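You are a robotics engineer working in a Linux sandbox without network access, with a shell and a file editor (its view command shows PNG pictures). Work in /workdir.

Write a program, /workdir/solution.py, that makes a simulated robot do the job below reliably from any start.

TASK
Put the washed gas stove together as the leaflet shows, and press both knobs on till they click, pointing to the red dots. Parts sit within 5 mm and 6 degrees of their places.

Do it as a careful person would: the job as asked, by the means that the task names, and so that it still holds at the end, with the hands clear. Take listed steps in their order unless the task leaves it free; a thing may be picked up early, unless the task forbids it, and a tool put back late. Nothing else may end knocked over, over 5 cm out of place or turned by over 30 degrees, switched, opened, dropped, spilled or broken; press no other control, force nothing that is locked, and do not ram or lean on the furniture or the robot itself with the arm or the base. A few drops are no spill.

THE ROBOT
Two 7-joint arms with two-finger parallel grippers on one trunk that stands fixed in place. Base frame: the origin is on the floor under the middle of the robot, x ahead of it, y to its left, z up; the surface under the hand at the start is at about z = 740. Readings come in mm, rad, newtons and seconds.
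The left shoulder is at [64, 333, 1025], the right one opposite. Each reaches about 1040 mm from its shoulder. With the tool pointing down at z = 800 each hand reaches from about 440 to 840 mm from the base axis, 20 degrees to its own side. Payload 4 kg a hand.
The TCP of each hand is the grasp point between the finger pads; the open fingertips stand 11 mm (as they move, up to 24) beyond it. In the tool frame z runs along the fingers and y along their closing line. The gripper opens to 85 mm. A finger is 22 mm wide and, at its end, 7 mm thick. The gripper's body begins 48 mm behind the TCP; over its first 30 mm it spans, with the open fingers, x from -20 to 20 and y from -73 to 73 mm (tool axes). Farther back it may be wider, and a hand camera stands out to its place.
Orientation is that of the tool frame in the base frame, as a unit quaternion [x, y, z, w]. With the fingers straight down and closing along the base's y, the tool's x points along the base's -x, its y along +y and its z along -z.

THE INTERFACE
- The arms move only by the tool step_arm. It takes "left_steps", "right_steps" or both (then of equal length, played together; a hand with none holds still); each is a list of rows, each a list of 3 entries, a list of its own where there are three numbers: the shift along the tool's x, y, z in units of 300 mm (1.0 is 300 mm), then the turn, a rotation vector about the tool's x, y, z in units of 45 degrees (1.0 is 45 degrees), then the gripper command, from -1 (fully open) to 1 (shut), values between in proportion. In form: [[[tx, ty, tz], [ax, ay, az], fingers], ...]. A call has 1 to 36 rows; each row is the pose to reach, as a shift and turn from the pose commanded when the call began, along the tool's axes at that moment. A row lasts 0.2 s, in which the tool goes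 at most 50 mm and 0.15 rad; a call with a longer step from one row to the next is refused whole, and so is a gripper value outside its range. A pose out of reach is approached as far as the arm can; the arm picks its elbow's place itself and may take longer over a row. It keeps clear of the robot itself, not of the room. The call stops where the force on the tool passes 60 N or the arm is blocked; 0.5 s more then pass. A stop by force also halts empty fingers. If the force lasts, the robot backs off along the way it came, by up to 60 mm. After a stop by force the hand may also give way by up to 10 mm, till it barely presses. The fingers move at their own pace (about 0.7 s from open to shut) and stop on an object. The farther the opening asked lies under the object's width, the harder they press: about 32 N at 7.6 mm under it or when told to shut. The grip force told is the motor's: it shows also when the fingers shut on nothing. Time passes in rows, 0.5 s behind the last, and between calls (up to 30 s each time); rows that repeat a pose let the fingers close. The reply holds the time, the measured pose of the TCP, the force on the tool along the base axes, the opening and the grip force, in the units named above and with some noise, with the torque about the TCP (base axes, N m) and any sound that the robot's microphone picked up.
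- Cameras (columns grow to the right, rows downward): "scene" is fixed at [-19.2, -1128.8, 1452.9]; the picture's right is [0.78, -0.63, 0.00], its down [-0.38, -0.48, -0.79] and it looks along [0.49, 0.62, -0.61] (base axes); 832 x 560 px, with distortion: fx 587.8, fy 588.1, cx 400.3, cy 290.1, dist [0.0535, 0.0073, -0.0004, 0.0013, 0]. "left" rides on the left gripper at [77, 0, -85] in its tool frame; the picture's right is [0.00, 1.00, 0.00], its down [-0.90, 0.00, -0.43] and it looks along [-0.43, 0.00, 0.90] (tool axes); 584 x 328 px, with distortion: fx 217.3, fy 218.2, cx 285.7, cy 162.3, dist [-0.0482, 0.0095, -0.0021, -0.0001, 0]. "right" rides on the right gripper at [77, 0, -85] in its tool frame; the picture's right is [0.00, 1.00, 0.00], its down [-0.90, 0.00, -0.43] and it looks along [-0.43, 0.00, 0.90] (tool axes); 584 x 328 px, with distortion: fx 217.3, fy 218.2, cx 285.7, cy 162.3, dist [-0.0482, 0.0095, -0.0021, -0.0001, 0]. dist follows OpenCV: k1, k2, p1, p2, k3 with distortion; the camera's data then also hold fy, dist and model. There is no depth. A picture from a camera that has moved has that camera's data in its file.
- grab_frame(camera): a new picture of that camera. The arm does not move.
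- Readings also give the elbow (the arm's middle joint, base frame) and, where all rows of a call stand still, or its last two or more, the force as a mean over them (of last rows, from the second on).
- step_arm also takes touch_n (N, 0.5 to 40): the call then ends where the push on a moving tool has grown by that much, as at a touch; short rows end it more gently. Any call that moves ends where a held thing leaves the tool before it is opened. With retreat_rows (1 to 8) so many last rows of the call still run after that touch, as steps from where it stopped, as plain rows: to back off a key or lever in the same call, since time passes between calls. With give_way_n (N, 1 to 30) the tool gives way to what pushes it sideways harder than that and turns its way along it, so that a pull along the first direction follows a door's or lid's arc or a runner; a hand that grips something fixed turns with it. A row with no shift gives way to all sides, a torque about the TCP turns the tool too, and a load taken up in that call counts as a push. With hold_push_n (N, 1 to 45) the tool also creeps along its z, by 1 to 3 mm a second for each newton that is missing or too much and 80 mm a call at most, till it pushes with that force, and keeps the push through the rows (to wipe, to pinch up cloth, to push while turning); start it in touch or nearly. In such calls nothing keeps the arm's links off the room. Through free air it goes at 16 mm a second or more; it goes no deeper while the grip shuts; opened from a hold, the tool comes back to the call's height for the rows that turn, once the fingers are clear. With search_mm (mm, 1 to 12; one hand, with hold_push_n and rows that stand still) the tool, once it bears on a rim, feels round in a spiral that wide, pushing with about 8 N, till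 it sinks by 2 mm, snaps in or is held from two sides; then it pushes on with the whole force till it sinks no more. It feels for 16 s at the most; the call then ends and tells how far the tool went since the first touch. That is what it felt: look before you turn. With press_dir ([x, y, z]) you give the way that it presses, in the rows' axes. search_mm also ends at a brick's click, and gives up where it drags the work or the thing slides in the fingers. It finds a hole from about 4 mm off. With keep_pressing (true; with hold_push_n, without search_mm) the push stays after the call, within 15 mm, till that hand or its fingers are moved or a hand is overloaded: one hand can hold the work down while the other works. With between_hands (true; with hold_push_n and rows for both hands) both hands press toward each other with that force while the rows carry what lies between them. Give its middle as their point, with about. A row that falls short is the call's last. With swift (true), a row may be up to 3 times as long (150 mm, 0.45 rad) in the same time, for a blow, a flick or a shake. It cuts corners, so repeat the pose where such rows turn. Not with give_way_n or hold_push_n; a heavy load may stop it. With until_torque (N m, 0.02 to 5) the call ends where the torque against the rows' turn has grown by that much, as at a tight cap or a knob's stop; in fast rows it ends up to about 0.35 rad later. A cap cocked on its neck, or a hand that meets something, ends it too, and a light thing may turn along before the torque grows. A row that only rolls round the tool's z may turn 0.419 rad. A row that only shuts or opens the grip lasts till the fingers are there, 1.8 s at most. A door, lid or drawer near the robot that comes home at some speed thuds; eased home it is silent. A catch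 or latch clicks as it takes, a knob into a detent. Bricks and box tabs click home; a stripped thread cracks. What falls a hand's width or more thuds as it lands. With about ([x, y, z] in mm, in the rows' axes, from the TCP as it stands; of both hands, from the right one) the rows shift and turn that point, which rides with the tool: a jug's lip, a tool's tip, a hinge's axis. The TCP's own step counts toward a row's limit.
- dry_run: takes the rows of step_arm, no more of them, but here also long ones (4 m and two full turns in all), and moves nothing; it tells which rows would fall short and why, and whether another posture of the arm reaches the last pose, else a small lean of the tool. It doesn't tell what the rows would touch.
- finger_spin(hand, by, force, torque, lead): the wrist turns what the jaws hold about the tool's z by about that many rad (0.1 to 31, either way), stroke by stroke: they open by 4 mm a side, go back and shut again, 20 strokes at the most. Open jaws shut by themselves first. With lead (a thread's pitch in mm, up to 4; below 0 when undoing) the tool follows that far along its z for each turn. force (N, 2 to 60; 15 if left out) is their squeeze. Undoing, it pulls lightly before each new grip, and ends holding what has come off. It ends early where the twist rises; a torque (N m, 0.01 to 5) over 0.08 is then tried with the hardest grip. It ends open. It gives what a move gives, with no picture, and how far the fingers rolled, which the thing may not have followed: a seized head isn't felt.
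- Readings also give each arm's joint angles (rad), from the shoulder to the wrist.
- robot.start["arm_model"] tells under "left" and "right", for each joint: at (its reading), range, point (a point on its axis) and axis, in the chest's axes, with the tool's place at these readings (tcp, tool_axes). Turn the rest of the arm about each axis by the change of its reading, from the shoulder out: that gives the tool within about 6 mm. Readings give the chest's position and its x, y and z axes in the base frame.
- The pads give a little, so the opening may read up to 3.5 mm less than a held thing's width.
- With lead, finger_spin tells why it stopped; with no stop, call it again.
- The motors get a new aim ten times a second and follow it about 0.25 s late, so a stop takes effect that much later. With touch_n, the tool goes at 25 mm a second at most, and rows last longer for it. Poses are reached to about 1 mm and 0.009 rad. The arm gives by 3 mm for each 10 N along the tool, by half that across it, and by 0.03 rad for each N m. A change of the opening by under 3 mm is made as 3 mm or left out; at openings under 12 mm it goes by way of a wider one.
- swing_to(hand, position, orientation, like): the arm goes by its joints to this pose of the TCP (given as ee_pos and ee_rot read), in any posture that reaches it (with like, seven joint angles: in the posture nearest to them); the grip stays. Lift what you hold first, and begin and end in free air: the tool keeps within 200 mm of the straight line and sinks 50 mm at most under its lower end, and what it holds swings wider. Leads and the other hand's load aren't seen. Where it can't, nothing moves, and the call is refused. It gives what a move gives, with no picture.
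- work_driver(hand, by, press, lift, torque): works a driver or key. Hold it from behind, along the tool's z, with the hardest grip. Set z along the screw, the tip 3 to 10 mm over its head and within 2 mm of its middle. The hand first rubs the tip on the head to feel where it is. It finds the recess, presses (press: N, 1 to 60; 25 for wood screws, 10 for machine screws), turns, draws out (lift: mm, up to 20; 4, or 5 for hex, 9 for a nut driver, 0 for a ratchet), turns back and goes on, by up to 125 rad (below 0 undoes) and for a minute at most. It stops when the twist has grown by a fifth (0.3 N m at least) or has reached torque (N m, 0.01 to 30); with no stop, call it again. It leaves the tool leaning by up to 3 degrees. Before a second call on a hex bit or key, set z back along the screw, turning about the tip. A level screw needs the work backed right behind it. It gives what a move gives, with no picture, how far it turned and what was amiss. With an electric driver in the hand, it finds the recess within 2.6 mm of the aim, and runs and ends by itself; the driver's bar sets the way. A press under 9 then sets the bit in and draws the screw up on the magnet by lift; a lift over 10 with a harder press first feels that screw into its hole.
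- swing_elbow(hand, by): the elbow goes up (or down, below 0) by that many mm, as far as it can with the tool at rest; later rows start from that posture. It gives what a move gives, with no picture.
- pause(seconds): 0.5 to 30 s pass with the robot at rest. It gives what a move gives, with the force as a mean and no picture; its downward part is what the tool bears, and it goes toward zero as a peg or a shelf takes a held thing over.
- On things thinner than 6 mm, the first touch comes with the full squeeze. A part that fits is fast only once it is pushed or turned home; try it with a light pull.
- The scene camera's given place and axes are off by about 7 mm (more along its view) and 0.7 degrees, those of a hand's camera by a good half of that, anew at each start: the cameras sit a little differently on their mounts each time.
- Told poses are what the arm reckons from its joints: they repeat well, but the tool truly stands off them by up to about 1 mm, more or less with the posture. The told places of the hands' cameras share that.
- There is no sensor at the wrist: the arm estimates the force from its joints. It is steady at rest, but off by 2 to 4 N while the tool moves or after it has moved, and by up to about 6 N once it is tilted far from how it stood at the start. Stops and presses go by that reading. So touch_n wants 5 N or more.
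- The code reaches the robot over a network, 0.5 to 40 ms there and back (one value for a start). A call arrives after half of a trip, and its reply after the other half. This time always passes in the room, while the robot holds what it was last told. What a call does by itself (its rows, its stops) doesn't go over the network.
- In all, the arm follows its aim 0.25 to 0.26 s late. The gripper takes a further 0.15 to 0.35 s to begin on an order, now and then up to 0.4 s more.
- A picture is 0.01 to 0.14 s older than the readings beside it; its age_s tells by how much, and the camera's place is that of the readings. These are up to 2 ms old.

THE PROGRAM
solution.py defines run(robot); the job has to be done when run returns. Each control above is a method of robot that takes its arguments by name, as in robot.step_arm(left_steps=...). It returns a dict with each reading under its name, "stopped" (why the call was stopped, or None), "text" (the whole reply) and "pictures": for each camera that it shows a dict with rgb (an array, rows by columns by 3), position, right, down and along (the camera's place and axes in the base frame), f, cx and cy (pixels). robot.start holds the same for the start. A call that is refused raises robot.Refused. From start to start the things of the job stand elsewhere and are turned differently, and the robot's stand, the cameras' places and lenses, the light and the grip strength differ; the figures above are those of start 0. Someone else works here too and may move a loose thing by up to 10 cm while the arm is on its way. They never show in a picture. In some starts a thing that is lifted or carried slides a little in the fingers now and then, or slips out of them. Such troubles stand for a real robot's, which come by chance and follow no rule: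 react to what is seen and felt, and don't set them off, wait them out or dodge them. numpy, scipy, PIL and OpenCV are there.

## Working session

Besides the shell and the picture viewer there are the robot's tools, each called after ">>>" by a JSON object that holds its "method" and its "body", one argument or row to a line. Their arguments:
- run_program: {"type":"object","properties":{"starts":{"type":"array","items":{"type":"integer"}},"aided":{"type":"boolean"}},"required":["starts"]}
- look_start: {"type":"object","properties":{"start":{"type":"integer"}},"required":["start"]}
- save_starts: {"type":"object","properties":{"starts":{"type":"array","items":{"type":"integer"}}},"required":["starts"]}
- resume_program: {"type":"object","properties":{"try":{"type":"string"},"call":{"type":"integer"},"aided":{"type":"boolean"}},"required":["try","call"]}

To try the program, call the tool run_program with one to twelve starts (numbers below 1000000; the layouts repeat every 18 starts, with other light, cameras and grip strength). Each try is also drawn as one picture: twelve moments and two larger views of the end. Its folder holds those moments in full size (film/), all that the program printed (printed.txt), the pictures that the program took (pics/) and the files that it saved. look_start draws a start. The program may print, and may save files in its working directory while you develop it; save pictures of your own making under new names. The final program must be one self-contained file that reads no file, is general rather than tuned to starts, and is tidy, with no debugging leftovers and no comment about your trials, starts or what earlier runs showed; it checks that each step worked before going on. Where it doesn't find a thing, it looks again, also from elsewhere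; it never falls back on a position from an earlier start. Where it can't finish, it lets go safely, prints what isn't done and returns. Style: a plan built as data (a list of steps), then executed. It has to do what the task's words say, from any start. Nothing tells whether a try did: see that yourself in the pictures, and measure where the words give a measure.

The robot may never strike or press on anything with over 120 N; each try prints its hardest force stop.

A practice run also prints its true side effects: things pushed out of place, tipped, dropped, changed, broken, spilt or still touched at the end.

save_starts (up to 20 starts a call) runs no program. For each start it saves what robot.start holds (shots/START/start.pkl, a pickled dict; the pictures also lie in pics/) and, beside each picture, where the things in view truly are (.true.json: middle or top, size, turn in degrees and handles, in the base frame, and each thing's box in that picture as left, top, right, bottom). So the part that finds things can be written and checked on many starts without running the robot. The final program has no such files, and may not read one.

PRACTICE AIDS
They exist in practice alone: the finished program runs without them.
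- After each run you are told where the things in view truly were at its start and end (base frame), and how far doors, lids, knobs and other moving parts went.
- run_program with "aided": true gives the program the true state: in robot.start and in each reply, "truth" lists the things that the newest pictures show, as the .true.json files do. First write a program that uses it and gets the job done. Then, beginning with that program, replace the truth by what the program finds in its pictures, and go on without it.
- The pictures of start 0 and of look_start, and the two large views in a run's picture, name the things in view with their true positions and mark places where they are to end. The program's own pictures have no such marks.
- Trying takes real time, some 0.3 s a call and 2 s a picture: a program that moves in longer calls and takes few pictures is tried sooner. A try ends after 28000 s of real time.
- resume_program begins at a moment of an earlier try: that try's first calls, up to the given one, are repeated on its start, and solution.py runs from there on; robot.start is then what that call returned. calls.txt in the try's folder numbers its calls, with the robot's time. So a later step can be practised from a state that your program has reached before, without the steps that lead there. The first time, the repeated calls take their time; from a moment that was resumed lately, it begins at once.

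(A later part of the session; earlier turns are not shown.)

```bash
cd /workdir; python3 -c "
import json,pickle
for s in range(18):
    d=pickle.load(open(f'shots/{s}/start.pkl','rb'))
    t={}
    for c in ('scene','left','right'):
      for x in json.load(open(f'shots/{s}/pics/000_{c}.true.json'))['things']: t[(x['name'],tuple(x['centre']))]=x
    P=d['pictures']
    print('---',s,d['left_ee_pos'],d['right_ee_pos'],P['left']['f'],P['right']['f'],P['left']['rgb'].shape,P['scene']['position'], P['scene']['f'])
    print('   ',' | '.join(x['name'].replace('burner ','').replace('brass ','')+' %d %d %d y%s'%(*x['centre'],x.get('yaw')) for x in t.values()))
"

```

```text
--- 0 [373.6, -45.2, 1095.1] [419.1, -597.6, 1069.4] 217.3 217.3 (328, 584, 3) [  -19.2 -1128.8  1452.9] 587.8
    gas stove 450 -350 784 y-90.0 | drip tray 383 -742 750 y-32.0 | large head 509 -861 757 y-32.0 | large cap 400 -877 754 y-32.0 | pan support 567 -714 770 y-32.0 | drip tray 419 16 750 y-46.0 | small head 517 159 757 y-46.0 | small cap 407 152 754 y-46.0 | pan support 605 28 770 y-46.0 | stove knob 612 -842 756 y-52.0 | stove knob 623 162 756 y-116.0 | blue tray 494 -777 745 y-77.0 | light blue tray 521 74 745 y-91.0
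--- 1 [374.7, -32.4, 1102.1] [430.9, -493.0, 1126.7] 217.3 217.3 (328, 584, 3) [   92.8 -1023.6  1640.7] 545.9
    gas stove 450 -351 784 y-90.0 | drip tray 420 -683 750 y-58.0 | large head 480 -846 757 y-58.0 | large cap 375 -811 754 y-58.0 | pan support 597 -739 770 y-58.0 | drip tray 396 -7 750 y-41.0 | small head 482 144 757 y-41.0 | small cap 373 127 754 y-41.0 | pan support 580 19 770 y-41.0 | stove knob 581 -874 756 y-78.0 | stove knob 587 155 756 y-111.0 | light blue tray 493 59 745 y-86.0 | leaflet 710 -332 873 y-89.0
--- 2 [377.0, -4.5, 1002.4] [421.2, -469.8, 1132.2] 217.3 217.3 (328, 584, 3) [  123.7 -1147.3  1537. ] 502.6
    gas stove 450 -350 784 y-90.0 | drip tray 332 -748 750 y-28.0 | large head 466 -858 757 y-28.0 | large cap 359 -881 754 y-28.0 | pan support 513 -707 770 y-28.0 | drip tray 386 0 750 y-47.0 | small head 486 141 757 y-47.0 | small cap 376 135 754 y-47.0 | pan support 572 8 770 y-47.0 | stove knob 568 -831 756 y-48.0 | stove knob 591 143 756 y-117.0 | light blue tray 488 56 745 y-92.0 | blue glass cloth 381 327 760 yNone | leaflet 722 -354 873 y-86.0 | red dishcloth 529 338 757 yNone
--- 3 [369.0, -73.5, 1132.0] [366.2, -558.5, 1036.8] 217.3 217.3 (328, 584, 3) [ -138.1 -1010.2  1513.8] 598.0
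    gas stove 400 -351 784 y-90.0 | drip tray 327 -698 750 y-49.0 | large head 411 -850 757 y-49.0 | large cap 302 -832 754 y-49.0 | pan support 510 -727 770 y-49.0 | drip tray 351 6 750 y-43.0 | small head 441 154 757 y-43.0 | small cap 331 141 754 y-43.0 | pan support 535 27 770 y-43.0 | stove knob 515 -863 756 y-69.0 | stove knob 546 163 756 y-113.0 | blue tray 422 -765 745 y-94.0 | light blue tray 449 70 745 y-88.0 | leaflet 698 -349 873 y-89.0
--- 4 [542.2, -41.8, 1089.5] [482.2, -467.5, 1028.4] 217.3 217.3 (328, 584, 3) [  225.6 -1161.6  1488.8] 555.8
    gas stove 500 -350 784 y-90.0 | drip tray 452 -677 750 y-50.0 | large head 534 -830 757 y-50.0 | large cap 425 -810 754 y-50.0 | pan support 635 -709 770 y-50.0 | drip tray 429 7 750 y-44.0 | small head 521 155 757 y-44.0 | small cap 411 142 754 y-44.0 | pan support 614 27 770 y-44.0 | stove knob 638 -845 756 y-70.0 | stove knob 626 162 756 y-114.0 | light blue tray 528 70 745 y-89.0 | leaflet 794 -332 873 y-90.0 | blue tray 546 -746 745 y-95.0
--- 5 [455.1, -66.3, 1127.2] [452.4, -561.3, 1039.2] 217.3 217.3 (328, 584, 3) [  131.3 -1147.5  1456.3] 550.3
    gas stove 450 -350 784 y-90.0 | drip tray 408 -678 750 y-49.0 | large head 493 -829 757 y-49.0 | large cap 384 -812 754 y-49.0 | pan support 591 -705 770 y-49.0 | drip tray 495 -24 750 y-41.0 | small head 579 127 757 y-41.0 | small cap 470 109 754 y-41.0 | pan support 678 4 770 y-41.0 | stove knob 598 -840 756 y-69.0 | stove knob 683 140 756 y-111.0 | blue tray 504 -744 745 y-94.0 | leaflet 747 -360 873 y-89.0 | light blue tray 590 43 745 y-86.0
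--- 6 [374.5, -37.1, 1002.1] [420.4, -465.2, 1069.6] 217.3 217.3 (328, 584, 3) [  -50.2 -1052.6  1499.5] 583.4
    gas stove 400 -350 784 y-90.0 | drip tray 368 -686 750 y-52.0 | large head 446 -840 757 y-52.0 | large cap 337 -818 754 y-52.0 | pan support 550 -722 770 y-52.0 | drip tray 452 -19 750 y-38.0 | small head 530 136 757 y-38.0 | small cap 421 113 754 y-38.0 | pan support 634 17 770 y-38.0 | stove knob 549 -857 756 y-72.0 | stove knob 633 153 756 y-108.0 | light blue tray 544 52 745 y-83.0 | leaflet 678 -357 873 y-94.0 | blue glass cloth 331 327 760 yNone | blue tray 460 -757 745 y-97.0
--- 7 [454.3, -73.2, 1034.9] [399.3, -543.0, 1023.2] 217.3 217.3 (328, 584, 3) [  139.  -1142.8  1606. ] 551.0
    gas stove 450 -401 784 y-90.0 | drip tray 371 -788 750 y-32.0 | large head 496 -907 757 y-32.0 | large cap 387 -923 754 y-32.0 | pan support 554 -760 770 y-32.0 | drip tray 436 -42 750 y-42.0 | small head 525 107 757 y-42.0 | small cap 415 92 754 y-42.0 | pan support 620 -19 770 y-42.0 | stove knob 600 -888 756 y-52.0 | stove knob 629 117 756 y-112.0 | light blue tray 534 23 745 y-87.0 | leaflet 720 -381 873 y-85.0 | blue tray 482 -823 745 y-77.0
--- 8 [454.8, -66.6, 1130.7] [410.0, -521.7, 1125.8] 217.3 217.3 (328, 584, 3) [   6.7  -40.5 1486.4] 435.9
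    gas stove 400 -401 784 y-90.0 | drip tray 288 -794 750 y-28.0 | large head 421 -904 757 y-28.0 | large cap 313 -927 754 y-28.0 | pan support 469 -754 770 y-28.0 | drip tray 403 -27 750 y-48.0 | small head 506 113 757 y-48.0 | small cap 396 109 754 y-48.0 | pan support 589 -22 770 y-48.0 | stove knob 523 -878 756 y-48.0 | stove knob 611 112 756 y-118.0 | light blue tray 506 27 745 y-93.0 | leaflet 678 -397 873 y-91.0
--- 9 [540.6, -52.9, 1083.1] [164.0, -658.1, 1101.2] 217.3 217.3 (328, 584, 3) [ -33.7  259.  1552.5] 562.4
    gas stove 400 -451 784 y-90.0 | drip tray 388 -785 750 y-52.0 | large head 465 -940 757 y-52.0 | large cap 357 -917 754 y-52.0 | pan support 570 -821 770 y-52.0 | drip tray 354 -79 750 y-55.0 | small head 473 46 757 y-55.0 | small cap 363 56 754 y-55.0 | pan support 539 -98 770 y-55.0 | stove knob 569 -957 756 y-72.0 | stove knob 578 32 756 y-125.0 | light blue tray 463 -38 745 y-100.0 | green tea towel 640 219 760 yNone | red dishcloth 479 238 757 yNone
--- 10 [542.8, -27.0, 1093.9] [458.3, -589.7, 1079.1] 217.3 217.3 (328, 584, 3) [  134.4 -1250.1  1428.9] 546.0
    gas stove 450 -400 784 y-90.0 | drip tray 396 -772 750 y-39.0 | large head 506 -906 757 y-39.0 | large cap 396 -908 754 y-39.0 | pan support 582 -767 770 y-39.0 | drip tray 465 -53 750 y-44.0 | small head 556 94 757 y-44.0 | small cap 447 81 754 y-44.0 | pan support 649 -34 770 y-44.0 | stove knob 611 -899 756 y-59.0 | stove knob 661 101 756 y-114.0 | light blue tray 563 9 745 y-89.0 | blue tray 502 -821 745 y-84.0 | leaflet 740 -401 873 y-93.0
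--- 11 [452.9, -80.5, 1086.9] [474.1, -584.2, 1048.0] 217.3 217.3 (328, 584, 3) [-102.4  187.1 1565.5] 713.5
    gas stove 450 -401 784 y-90.0 | drip tray 387 -780 750 y-42.0 | large head 489 -919 757 y-42.0 | large cap 379 -915 754 y-42.0 | pan support 572 -784 770 y-42.0 | drip tray 412 -42 750 y-46.0 | small head 511 101 757 y-46.0 | small cap 401 94 754 y-46.0 | pan support 598 -32 770 y-46.0 | stove knob 595 -918 756 y-62.0 | stove knob 616 103 756 y-116.0 | light blue tray 514 16 745 y-91.0 | leaflet 721 -415 873 y-88.0 | blue tray 490 -834 745 y-87.0
--- 12 [542.8, -16.2, 1097.8] [476.4, -510.9, 1026.9] 217.3 217.3 (328, 584, 3) [ 112.7 -884.8 1753.4] 587.3
    gas stove 450 -351 784 y-90.0 | drip tray 430 -686 750 y-57.0 | large head 491 -848 757 y-57.0 | large cap 386 -814 754 y-57.0 | pan support 607 -740 770 y-57.0 | drip tray 457 6 750 y-41.0 | small head 541 157 757 y-41.0 | small cap 432 139 754 y-41.0 | pan support 640 34 770 y-41.0 | stove knob 593 -875 756 y-77.0 | stove knob 645 170 756 y-111.0 | light blue tray 552 73 745 y-86.0 | leaflet 730 -311 873 y-89.0 | blue tray 514 -766 745 y-102.0
--- 13 [543.4, 8.0, 1086.7] [472.0, -554.2, 1075.4] 217.3 217.3 (328, 584, 3) [  15.7  240.4 1625.6] 604.3
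    gas stove 450 -351 784 y-90.0 | drip tray 378 -698 750 y-42.0 | large head 480 -838 757 y-42.0 | large cap 370 -834 754 y-42.0 | pan support 563 -703 770 y-42.0 | drip tray 484 -17 750 y-40.0 | small head 565 136 757 y-40.0 | small cap 456 116 754 y-40.0 | pan support 667 15 770 y-40.0 | stove knob 585 -837 756 y-62.0 | stove knob 669 151 756 y-110.0 | light blue tray 578 52 745 y-85.0 | blue tray 481 -753 745 y-87.0 | leaflet 712 -337 873 y-84.0
--- 14 [542.0, -40.6, 1082.4] [216.5, -779.0, 1039.5] 217.3 217.3 (328, 584, 3) [ -87.9  248.8 1556.8] 621.8
    gas stove 450 -350 784 y-90.0 | drip tray 390 -727 750 y-41.0 | large head 494 -866 757 y-41.0 | large cap 384 -863 754 y-41.0 | pan support 575 -730 770 y-41.0 | drip tray 445 -14 750 y-39.0 | small head 524 141 757 y-39.0 | small cap 416 119 754 y-39.0 | pan support 628 21 770 y-39.0 | stove knob 599 -864 756 y-61.0 | stove knob 628 157 756 y-109.0 | light blue tray 538 57 745 y-84.0 | blue tray 493 -781 745 y-86.0 | leaflet 715 -328 873 y-90.0
--- 15 [543.1, -23.7, 1076.7] [389.8, -568.5, 1086.0] 217.3 217.3 (328, 584, 3) [  53.7   89.7 1733.6] 590.4
    gas stove 450 -451 784 y-90.0 | drip tray 350 -804 750 y-46.0 | large head 442 -951 757 y-46.0 | large cap 333 -939 754 y-46.0 | pan support 534 -822 770 y-46.0 | drip tray 382 -80 750 y-44.0 | small head 474 67 757 y-44.0 | small cap 364 55 754 y-44.0 | pan support 566 -61 770 y-44.0 | stove knob 547 -957 756 y-66.0 | stove knob 579 74 756 y-114.0 | light blue tray 481 -18 745 y-89.0 | red dishcloth 529 238 757 yNone | green tea towel 690 219 760 yNone | blue glass cloth 381 227 760 yNone | leaflet 735 -442 873 y-91.0
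--- 16 [452.4, -83.4, 1080.6] [377.7, -555.6, 1032.3] 217.3 217.3 (328, 584, 3) [  74.4  400.6 1962.9] 760.0
    gas stove 500 -400 784 y-90.0 | drip tray 418 -750 750 y-41.0 | large head 522 -889 757 y-41.0 | large cap 411 -886 754 y-41.0 | pan support 603 -753 770 y-41.0 | drip tray 507 -40 750 y-46.0 | small head 606 103 757 y-46.0 | small cap 496 95 754 y-46.0 | pan support 692 -30 770 y-46.0 | stove knob 627 -887 756 y-61.0 | stove knob 711 105 756 y-116.0 | light blue tray 609 17 745 y-91.0 | blue tray 521 -803 745 y-86.0
--- 17 [541.2, -54.3, 1087.7] [423.9, -521.3, 1132.4] 217.3 217.3 (328, 584, 3) [   75.2 -1037.8  1598. ] 573.0
    gas stove 450 -350 784 y-90.0 | drip tray 440 -682 750 y-50.0 | large head 521 -835 757 y-50.0 | large cap 413 -815 754 y-50.0 | pan support 623 -714 770 y-50.0 | drip tray 378 20 750 y-43.0 | small head 468 168 757 y-43.0 | small cap 359 155 754 y-43.0 | pan support 562 41 770 y-43.0 | stove knob 625 -850 756 y-70.0 | stove knob 573 177 756 y-113.0 | light blue tray 476 84 745 y-88.0 | leaflet 734 -336 873 y-85.0
```

View /workdir/runs/002_start8/pics/000_scene.png

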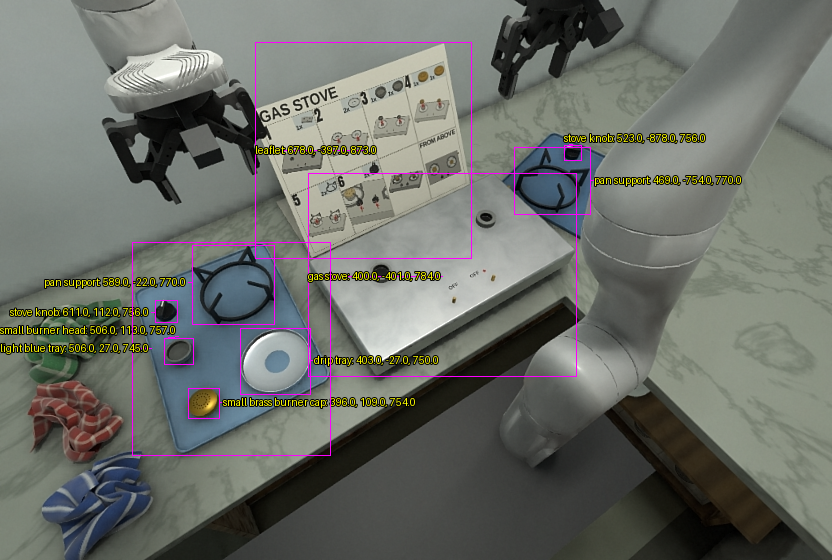

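```bash
mkdir -p /workdir/dev && cd /workdir/dev && cat > base.py <<'EOF'
import numpy as np, cv2, pickle, json, time
from scipy.spatial.transform import Rotation as Rot

def down(yaw=0.0, pitch=0.0, roll=0.0):
    """fingers down; yaw about base z; pitch>0 tips the fingers forward (away from camera side)"""
    R0 = np.array([[-1,0,0],[0,1,0],[0,0,-1.]])
    return Rot.from_euler('z',yaw,degrees=True).as_matrix() @ Rot.from_euler('y',-pitch,degrees=True).as_matrix() @ Rot.from_euler('x',roll,degrees=True).as_matrix() @ R0

def gcmd(mm): return float(np.clip(1-2*mm/85.0,-1,1))

class Bot:
    def __init__(s, robot):
        s.r=robot; s.last=robot.start; s.g={'left':-1.,'right':-1.}; s.n=0
        for h in s.g:
            if s.last[h+'_grasp_force']>5: s.g[h]=1.
            else: s.g[h]=gcmd(s.last[h+'_finger_gap'])
    def pose(s,h):
        return np.array(s.last[h+'_ee_pos'],float), Rot.from_quat(s.last[h+'_ee_rot']).as_matrix()
    def rows(s,h,p,R,g=None,v=45,w=0.14,hold=0):
        p0,R0=s.pose(h)
        if p is None: p=p0
        if R is None: R=R0
        d=R0.T@(np.array(p,float)-p0); a=Rot.from_matrix(R0.T@R).as_rotvec()
        n=int(max(1,np.ceil(np.linalg.norm(d)/v),np.ceil(np.linalg.norm(a)/w)))
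        if g is not None: s.g[h]=gcmd(g)
        return [[list(d*min(k,n)/n/300),list(a*min(k,n)/n/(np.pi/4)),s.g[h]] for k in range(1,n+1+hold)]
    def move(s,h,p=None,R=None,g=None,v=45,w=0.14,hold=0,show=True,**kw):
        rows=s.rows(h,p,R,g,v,w,hold)
        while len(rows)>36:
            s.last=s.r.step_arm(**{h+'_steps':rows[:36]},**kw)
            if s.last['stopped']: break
            rows=s.rows(h,p,R,g,v,w,hold)
        else:
            s.last=s.r.step_arm(**{h+'_steps':rows},**kw)
        if show: s.show(h,p)
        return s.last
    def show(s,h,p=None):
        L=s.last
        print(h,'t',L['t'],'aim',None if p is None else np.round(p,1),'at',L[h+'_ee_pos'],'F',L[h+'_force'],'T',L[h+'_torque'],'gap',L[h+'_finger_gap'],L[h+'_grasp_force'],'stop',L['stopped'], [l for l in L['text'].split('\n') if not l.startswith(('left','right','t:','chest','head'))])
    def snap(s,cam,name=None):
        r=s.r.grab_frame(camera=cam)
        p=r['pictures'][cam]
        name=name or '%s_%02d'%(cam,s.n); s.n+=1
        d=dict(p); d['state']={k:v for k,v in s.last.items() if k not in('pictures','arm_model')}; d['truth']=r.get('truth')
        pickle.dump(d,open(name+'.pkl','wb'))
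        return p
    def look(s,h,cam_pos,R,name=None,**kw):
        p=np.array(cam_pos,float)-R@np.array([77,0,-85.])
        s.move(h,p,R,**kw)
        return s.snap(h,name)
EOF
cat > e1.py <<'EOF'
def run(robot):
    b=Bot(robot)
    print(robot.start.keys())
    # leaflet
    R=down(0,30)
    b.move('left',[450,100,1100],down())
    for i,(y,z,x) in enumerate([(-480,1060,560),(-400,1060,560),(-300,1060,560),(-210,1060,560),(-210,970,510),(-300,970,510),(-400,970,510),(-480,970,510)]):
        b.look('right',[x,y,z],R,'leaf%d'%i)
    print(b.last['text']); print(b.last.keys(), b.last['pictures'].keys())
    b.move('right',[450,-480,1000],down())
    b.snap('scene','scene')
    b.look('right',[400,-350,1100],down(),'stove0')
    b.look('right',[330,-350,960],down(),'stove1')
    b.look('right',[440,-470,960],down(),'stove2')
    b.look('right',[440,-230,960],down(),'stove3')
    b.move('right',[450,-480,1000],down())
    b.look('right',[430,-780,1050],down(),'tray0')
    b.look('right',[340,-742,920],down(),'drip')
    b.look('right',[370,-877,900],down(),'cap')
    b.look('right',[470,-861,900],down(),'head')
    b.look('right',[570,-842,900],down(),'knob')
    b.look('right',[520,-714,940],down(),'supp')
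EOF
cat base.py e1.py > ../solution.py
```

```text
(no output)
```

>>> {"method": "run_program", "body": {
  "starts": [0],
  "aided": true
}}

```text
start 0: the program ran to its end; ended at 33 s after 40 calls; force stops 0; side effects: none; picture: runs/003_start0/film.png
truly, at the start (base frame, mm): gas stove middle [450.0, -350.0, 784.0], turned -90.0 degrees; drip tray middle [383.0, -742.0, 750.0], turned -32.0 degrees; large burner head middle [509.0, -861.0, 757.0], turned -32.0 degrees; large brass burner cap middle [400.0, -877.0, 754.0], turned -32.0 degrees; pan support middle [567.0, -714.0, 770.0], turned -32.0 degrees; drip tray middle [419.0, 16.0, 750.0], turned -46.0 degrees; small burner head middle [517.0, 159.0, 757.0], turned -46.0 degrees; small brass burner cap middle [407.0, 152.0, 754.0], turned -46.0 degrees; pan support middle [605.0, 28.0, 770.0], turned -46.0 degrees; stove knob middle [612.0, -842.0, 756.0], turned -52.0 degrees; stove knob middle [623.0, 162.0, 756.0], turned -116.0 degrees; blue tray middle [494.0, -777.0, 745.0], turned -77.0 degrees; light blue tray middle [521.0, 74.0, 745.0], turned -91.0 degrees
truly, at the end (base frame, mm): gas stove middle [450.0, -350.0, 784.0], turned -90.0 degrees; drip tray middle [383.0, -742.0, 750.0], turned -32.0 degrees; large burner head middle [509.0, -861.0, 757.0], turned -32.0 degrees; large brass burner cap middle [400.0, -877.0, 754.0], turned -32.0 degrees; pan support middle [567.0, -714.0, 770.0], turned -32.0 degrees; drip tray middle [419.0, 16.0, 750.0], turned -46.0 degrees; small burner head middle [517.0, 159.0, 757.0], turned -46.0 degrees; small brass burner cap middle [407.0, 152.0, 754.0], turned -46.0 degrees; pan support middle [605.0, 28.0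, 770.0], turned -46.0 degrees; stove knob middle [612.0, -842.0, 756.0], turned -52.0 degrees; stove knob middle [623.0, 162.0, 756.0], turned -116.0 degrees; blue tray middle [494.0, -777.0, 745.0], turned -77.0 degrees; light blue tray middle [521.0, 74.0, 745.0], turned -91.0 degrees; leaflet middle [730.0, -366.0, 873.0], turned -87.0 degrees; blue glass cloth middle [381.0, 327.0, 760.0], its own corners [[422.0, 266.0, 753.0], [350.0, 303.0, 741.0], [343.0, 368.0, 741.0], [437.0, 340.0, 757.0]], 21% lying open; red dishcloth middle [529.0, 338.0, 757.0], its own corners [[539.0, 346.0, 741.0], [503.0, 308.0, 741.0], [513.0, 406.0, 755.0], [588.0, 378.0, 741.0]], 21% lying open
, 1.531, 2.623]
left_elbow: [181.0, 260.0, 1421.8]
right_ee_pos: [619.4, -479.4, 935.3]
right_ee_rot: [0.0, 0.965, -0.001, 0.261]
right_force: [1.1, 0.2, -0.4]
right_torque: [-0.07, 0.17, -0.01]
right_finger_gap: 85.3
right_grasp_force: 0.0
right_joint angles: [0.04, 0.497, 0.567, 1.812, -0.929, 0.583, -2.018]
right_elbow: [264.0, -328.0, 1393.1]
right joints allow a turn about the tool's z of: [1.222, -6.283]
chest position: [-0.1, -0.0, 1024.8]
chest axes: [[1.0, 0.0, 0.0], [0.0, 1.0, 0.0], [0.0, 0.0, 1.0]]
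dict_keys(['stopped', 'text', 't', 'left_ee_pos', 'left_ee_rot', 'left_force', 'left_torque', 'left_finger_gap', 'left_grasp_force', 'left_joint angles', 'left_elbow', 'right_ee_pos', 'right_ee_rot', 'right_force', 'right_torque', 'right_finger_gap', 'right_grasp_force', 'right_joint angles', 'right_elbow', "right joints allow a turn about the tool's z of", 'chest position', 'chest axes', 'truth', 'pictures']) dict_keys([])
right t 16.6 aim [ 450 -480 1000] at [449.9, -480.2, 999.9] F [1.1, 1.5, -0.4] T [-0.21, 0.03, 0.08] gap 85.3 0.1 stop None []
right t 17.7 aim [ 477. -350. 1015.] at [476.3, -349.8, 1015.4] F [0.4, 0.3, -2.3] T [-0.08, -0.06, 0.1] gap 85.3 0.1 stop None []
right t 19.2 aim [ 407. -350.  875.] at [406.6, -350.6, 875.1] F [0.1, -0.2, -0.8] T [0.06, 0.04, -0.05] gap 85.3 0.0 stop None []
right t 20.5 aim [ 517. -470.  875.] at [518.0, -469.6, 875.0] F [-0.4, 1.6, 1.4] T [-0.3, 0.0, 0.07] gap 85.3 0.1 stop None []
right t 22.3 aim [ 517. -230.  875.] at [517.0, -229.9, 875.0] F [1.6, 0.7, -0.5] T [-0.11, 0.27, 0.05] gap 85.3 0.1 stop None []
right t 24.4 aim [ 450 -480 1000] at [450.3, -480.0, 1000.7] F [1.1, 2.5, -2.4] T [-0.41, 0.19, 0.07] gap 85.3 0.0 stop None []
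right t 26.3 aim [ 507. -780.  965.] at [507.5, -779.7, 964.9] F [0.3, 3.1, 0.4] T [-0.43, 0.03, 0.07] gap 85.3 0.0 stop None []
right t 27.8 aim [ 417. -742.  835.] at [417.2, -742.1, 834.8] F [1.9, 1.6, 0.2] T [-0.32, 0.22, 0.07] gap 85.3 0.0 stop None []
right t 29.1 aim [ 447. -877.  815.] at [447.2, -877.4, 815.0] F [1.8, 2.0, -0.3] T [-0.41, 0.27, 0.0] gap 85.3 0.1 stop None []
right t 30.2 aim [ 547. -861.  815.] at [546.8, -861.0, 815.0] F [0.7, 1.5, -0.4] T [-0.22, 0.15, -0.1] gap 85.3 0.1 stop None []
right t 31.7 aim [ 647. -842.  815.] at [569.3, -855.6, 815.2] F [-0.2, -0.8, -1.2] T [0.17, -0.28, -0.07] gap 85.3 0.0 stop None []
right t 33.4 aim [ 597. -714.  855.] at [596.7, -714.3, 856.6] F [-1.0, -0.2, -1.7] T [0.05, -0.23, 0.03] gap 85.3 0.0 stop None []
```

```bash
cd /workdir/runs/003_start0; ls . pics film; cat printed.txt | cut -c1-250 | head -30; cat calls.txt | head; cat > /workdir/dev/mont.py <<'EOF'
import sys,pickle,numpy as np,cv2
from PIL import Image
# mont.py out cols scale rot files...
out,cols,sc,rot=sys.argv[1],int(sys.argv[2]),float(sys.argv[3]),int(sys.argv[4])
ims=[]
for f in sys.argv[5:]:
    im=pickle.load(open(f,'rb'))['rgb'] if f.endswith('pkl') else np.array(Image.open(f).convert('RGB'))
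    if rot: im=im[::-1,::-1]
    im=cv2.resize(np.ascontiguousarray(im),None,fx=sc,fy=sc,interpolation=cv2.INTER_CUBIC)
    cv2.putText(im,f.split('/')[-1][:-4],(4,14),0,0.5,(255,0,255),1)
    ims.append(im)
h=max(i.shape[0] for i in ims);w=max(i.shape[1] for i in ims)
rows=(len(ims)+cols-1)//cols
W=np.zeros((rows*h,cols*w,3),np.uint8)
for k,im in enumerate(ims): W[k//cols*h:k//cols*h+im.shape[0],k%cols*w:k%cols*w+im.shape[1]]=im
Image.fromarray(W).save(out)
EOF
python3 /workdir/dev/mont.py /workdir/pics/a.png 2 1.5 1 leaf3.pkl leaf1.pkl leaf4.pkl leaf6.pkl
```

```text
.:
calls.txt
cap.pkl
drip.pkl
film
film.png
head.pkl
knob.pkl
leaf0.pkl
leaf1.pkl
leaf2.pkl
leaf3.pkl
leaf4.pkl
leaf5.pkl
leaf6.pkl
leaf7.pkl
pics
printed.txt
scene.pkl
solution.py
stove0.pkl
stove1.pkl
stove2.pkl
stove3.pkl
supp.pkl
tray0.pkl

film:
00_0s.png
01_6s.png
02_6s.png
03_11s.png
04_17s.png
05_17s.png
06_17s.png
07_22s.png
08_28s.png
09_33s.png
10_33s.png
11_33s.png

pics:
000_left.json
000_left.png
000_right.json
000_right.png
000_scene.json
000_scene.png
003_right.json
003_right.png
006_right.json
006_right.png
008_right.json
008_right.png
010_right.json
010_right.png
012_right.json
012_right.png
015_right.json
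015_right.png
017_right.json
017_right.png
019_right.json
019_right.png
022_scene.json
022_scene.png
024_right.json
024_right.png
026_right.json
026_right.png
028_right.json
028_right.png
031_right.json
031_right.png
034_right.json
034_right.png
037_right.json
037_right.png
039_right.json
039_right.png
041_right.json
041_right.png
043_right.json
043_right.png
046_right.json
046_right.png
dict_keys(['stopped', 'text', 't', 'left_ee_pos', 'left_ee_rot', 'left_force', 'left_torque', 'left_finger_gap', 'left_grasp_force', 'left_joint angles', 'left_elbow', 'right_ee_pos', 'right_ee_rot', 'right_force', 'right_torque', 'right_finger_gap',
left t 2.1 aim [ 450  100 1100] at [450.0, 98.7, 1099.5] F [1.6, 1.7, 1.5] T [-0.23, 0.17, 0.05] gap 85.3 0.0 stop None []
right t 4.0 aim [ 669.2 -480.  1024.9] at [669.7, -480.1, 1024.5] F [-0.6, 0.6, -0.7] T [-0.16, -0.07, -0.02] gap 85.3 0.0 stop None []
right t 5.7 aim [ 669.2 -400.  1024.9] at [668.9, -400.2, 1025.1] F [1.1, 1.0, -1.7] T [-0.11, 0.09, -0.17] gap 85.3 0.0 stop None []
right t 7.0 aim [ 669.2 -300.  1024.9] at [669.2, -300.5, 1025.6] F [0.0, 0.1, -0.5] T [0.0, 0.05, -0.04] gap 85.3 0.0 stop None []
right t 8.9 aim [ 669.2 -210.  1024.9] at [669.3, -210.2, 1024.4] F [1.4, 0.1, 0.1] T [-0.05, 0.1, -0.03] gap 85.3 0.0 stop None []
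right t 10.2 aim [ 619.2 -210.   934.9] at [618.8, -209.6, 934.8] F [0.8, 0.8, 0.2] T [0.01, 0.03, -0.07] gap 85.3 0.1 stop None []
right t 11.3 aim [ 619.2 -300.   934.9] at [619.7, -300.2, 935.0] F [1.4, 1.2, 0.8] T [-0.16, 0.31, -0.02] gap 85.3 0.0 stop None []
right t 12.4 aim [ 619.2 -400.   934.9] at [619.1, -398.8, 934.2] F [0.9, -1.2, -0.3] T [0.12, 0.0, 0.06] gap 85.3 0.2 stop None []
right t 14.1 aim [ 619.2 -480.   934.9] at [619.4, -479.4, 935.3] F [1.1, 0.2, -0.4] T [-0.07, 0.17, -0.01] gap 85.3 0.0 stop None []
t: 14.1
left_ee_pos: [450.0, 99.0, 1099.5]
left_ee_rot: [-0.001, 1.0, 0.0, 0.0]
left_force: [2.1, 1.9, 1.1]
left_torque: [-0.35, 0.22, -0.02]
left_finger_gap: 85.3
left_grasp_force: 0.0
left_joint angles: [0.562, 0.337, 0.047, 1.276, -0.016, 1.531, 2.623]
left_elbow: [181.0, 260.0, 1421.8]
right_ee_pos: [619.4, -479.4, 935.3]
right_ee_rot: [0.0, 0.965, -0.001, 0.261]
right_force: [1.1, 0.2, -0.4]
right_torque: [-0.07, 0.17, -0.01]
right_finger_gap: 85.3
right_grasp_force: 0.0
right_joint angles: [0.04, 0.497, 0.567, 1.812, -0.929, 0.583, -2.018]
right_elbow: [264.0, -328.0, 1393.1]
right joints allow a turn about the tool's z of: [1.222, -6.283]
chest position: [-0.1, -0.0, 1024.8]
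chest axes: [[1.0, 0.0, 0.0], [0.0, 1.0, 0.0], [0.0, 0.0, 1.0]]
1 2.1 s step_arm
2 4.0 s step_arm
3 4.0 s grab_frame
4 5.7 s step_arm
5 5.7 s grab_frame
6 7.0 s step_arm
7 7.0 s grab_frame
8 8.9 s step_arm
9 8.9 s grab_frame
10 10.2 s step_arm
```

View /workdir/pics/a.png

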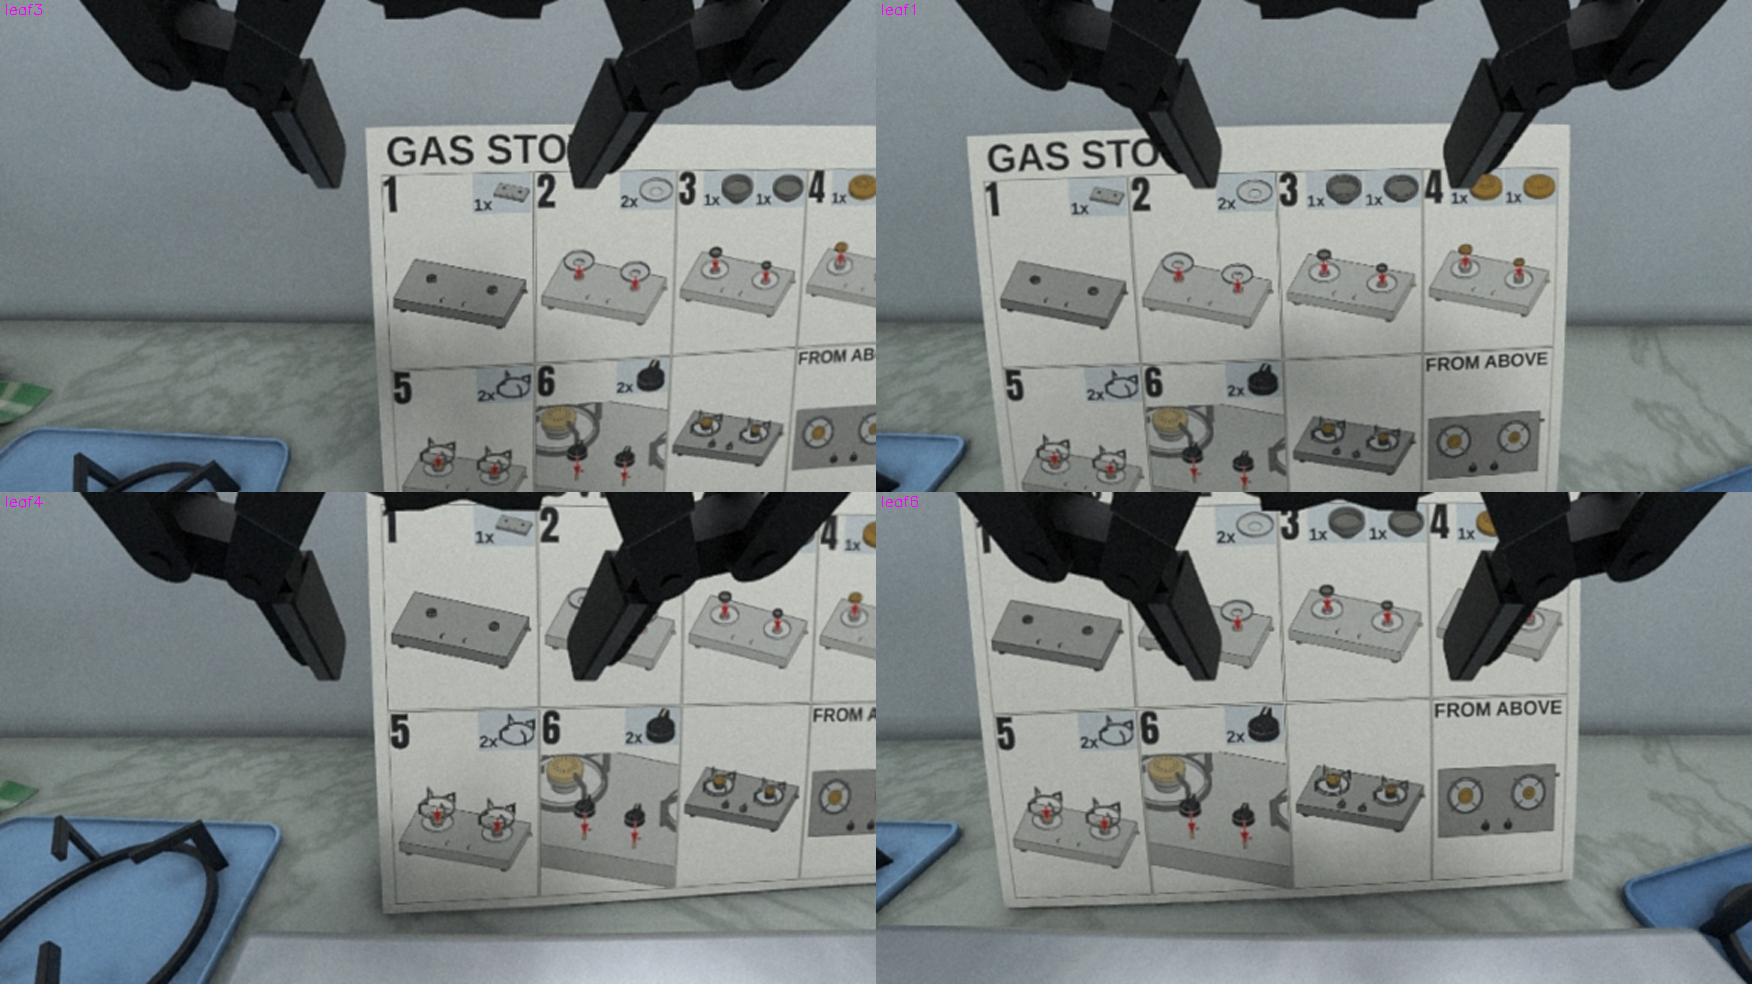

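```bash
cd /workdir/runs/003_start0; python3 /workdir/dev/mont.py /workdir/pics/a.png 2 1.5 1 stove0.pkl stove1.pkl stove2.pkl stove3.pkl;  python3 /workdir/dev/mont.py /workdir/pics/b.png 2 1.5 1 tray0.pkl drip.pkl cap.pkl head.pkl knob.pkl supp.pkl
```

```text
(no output)
```

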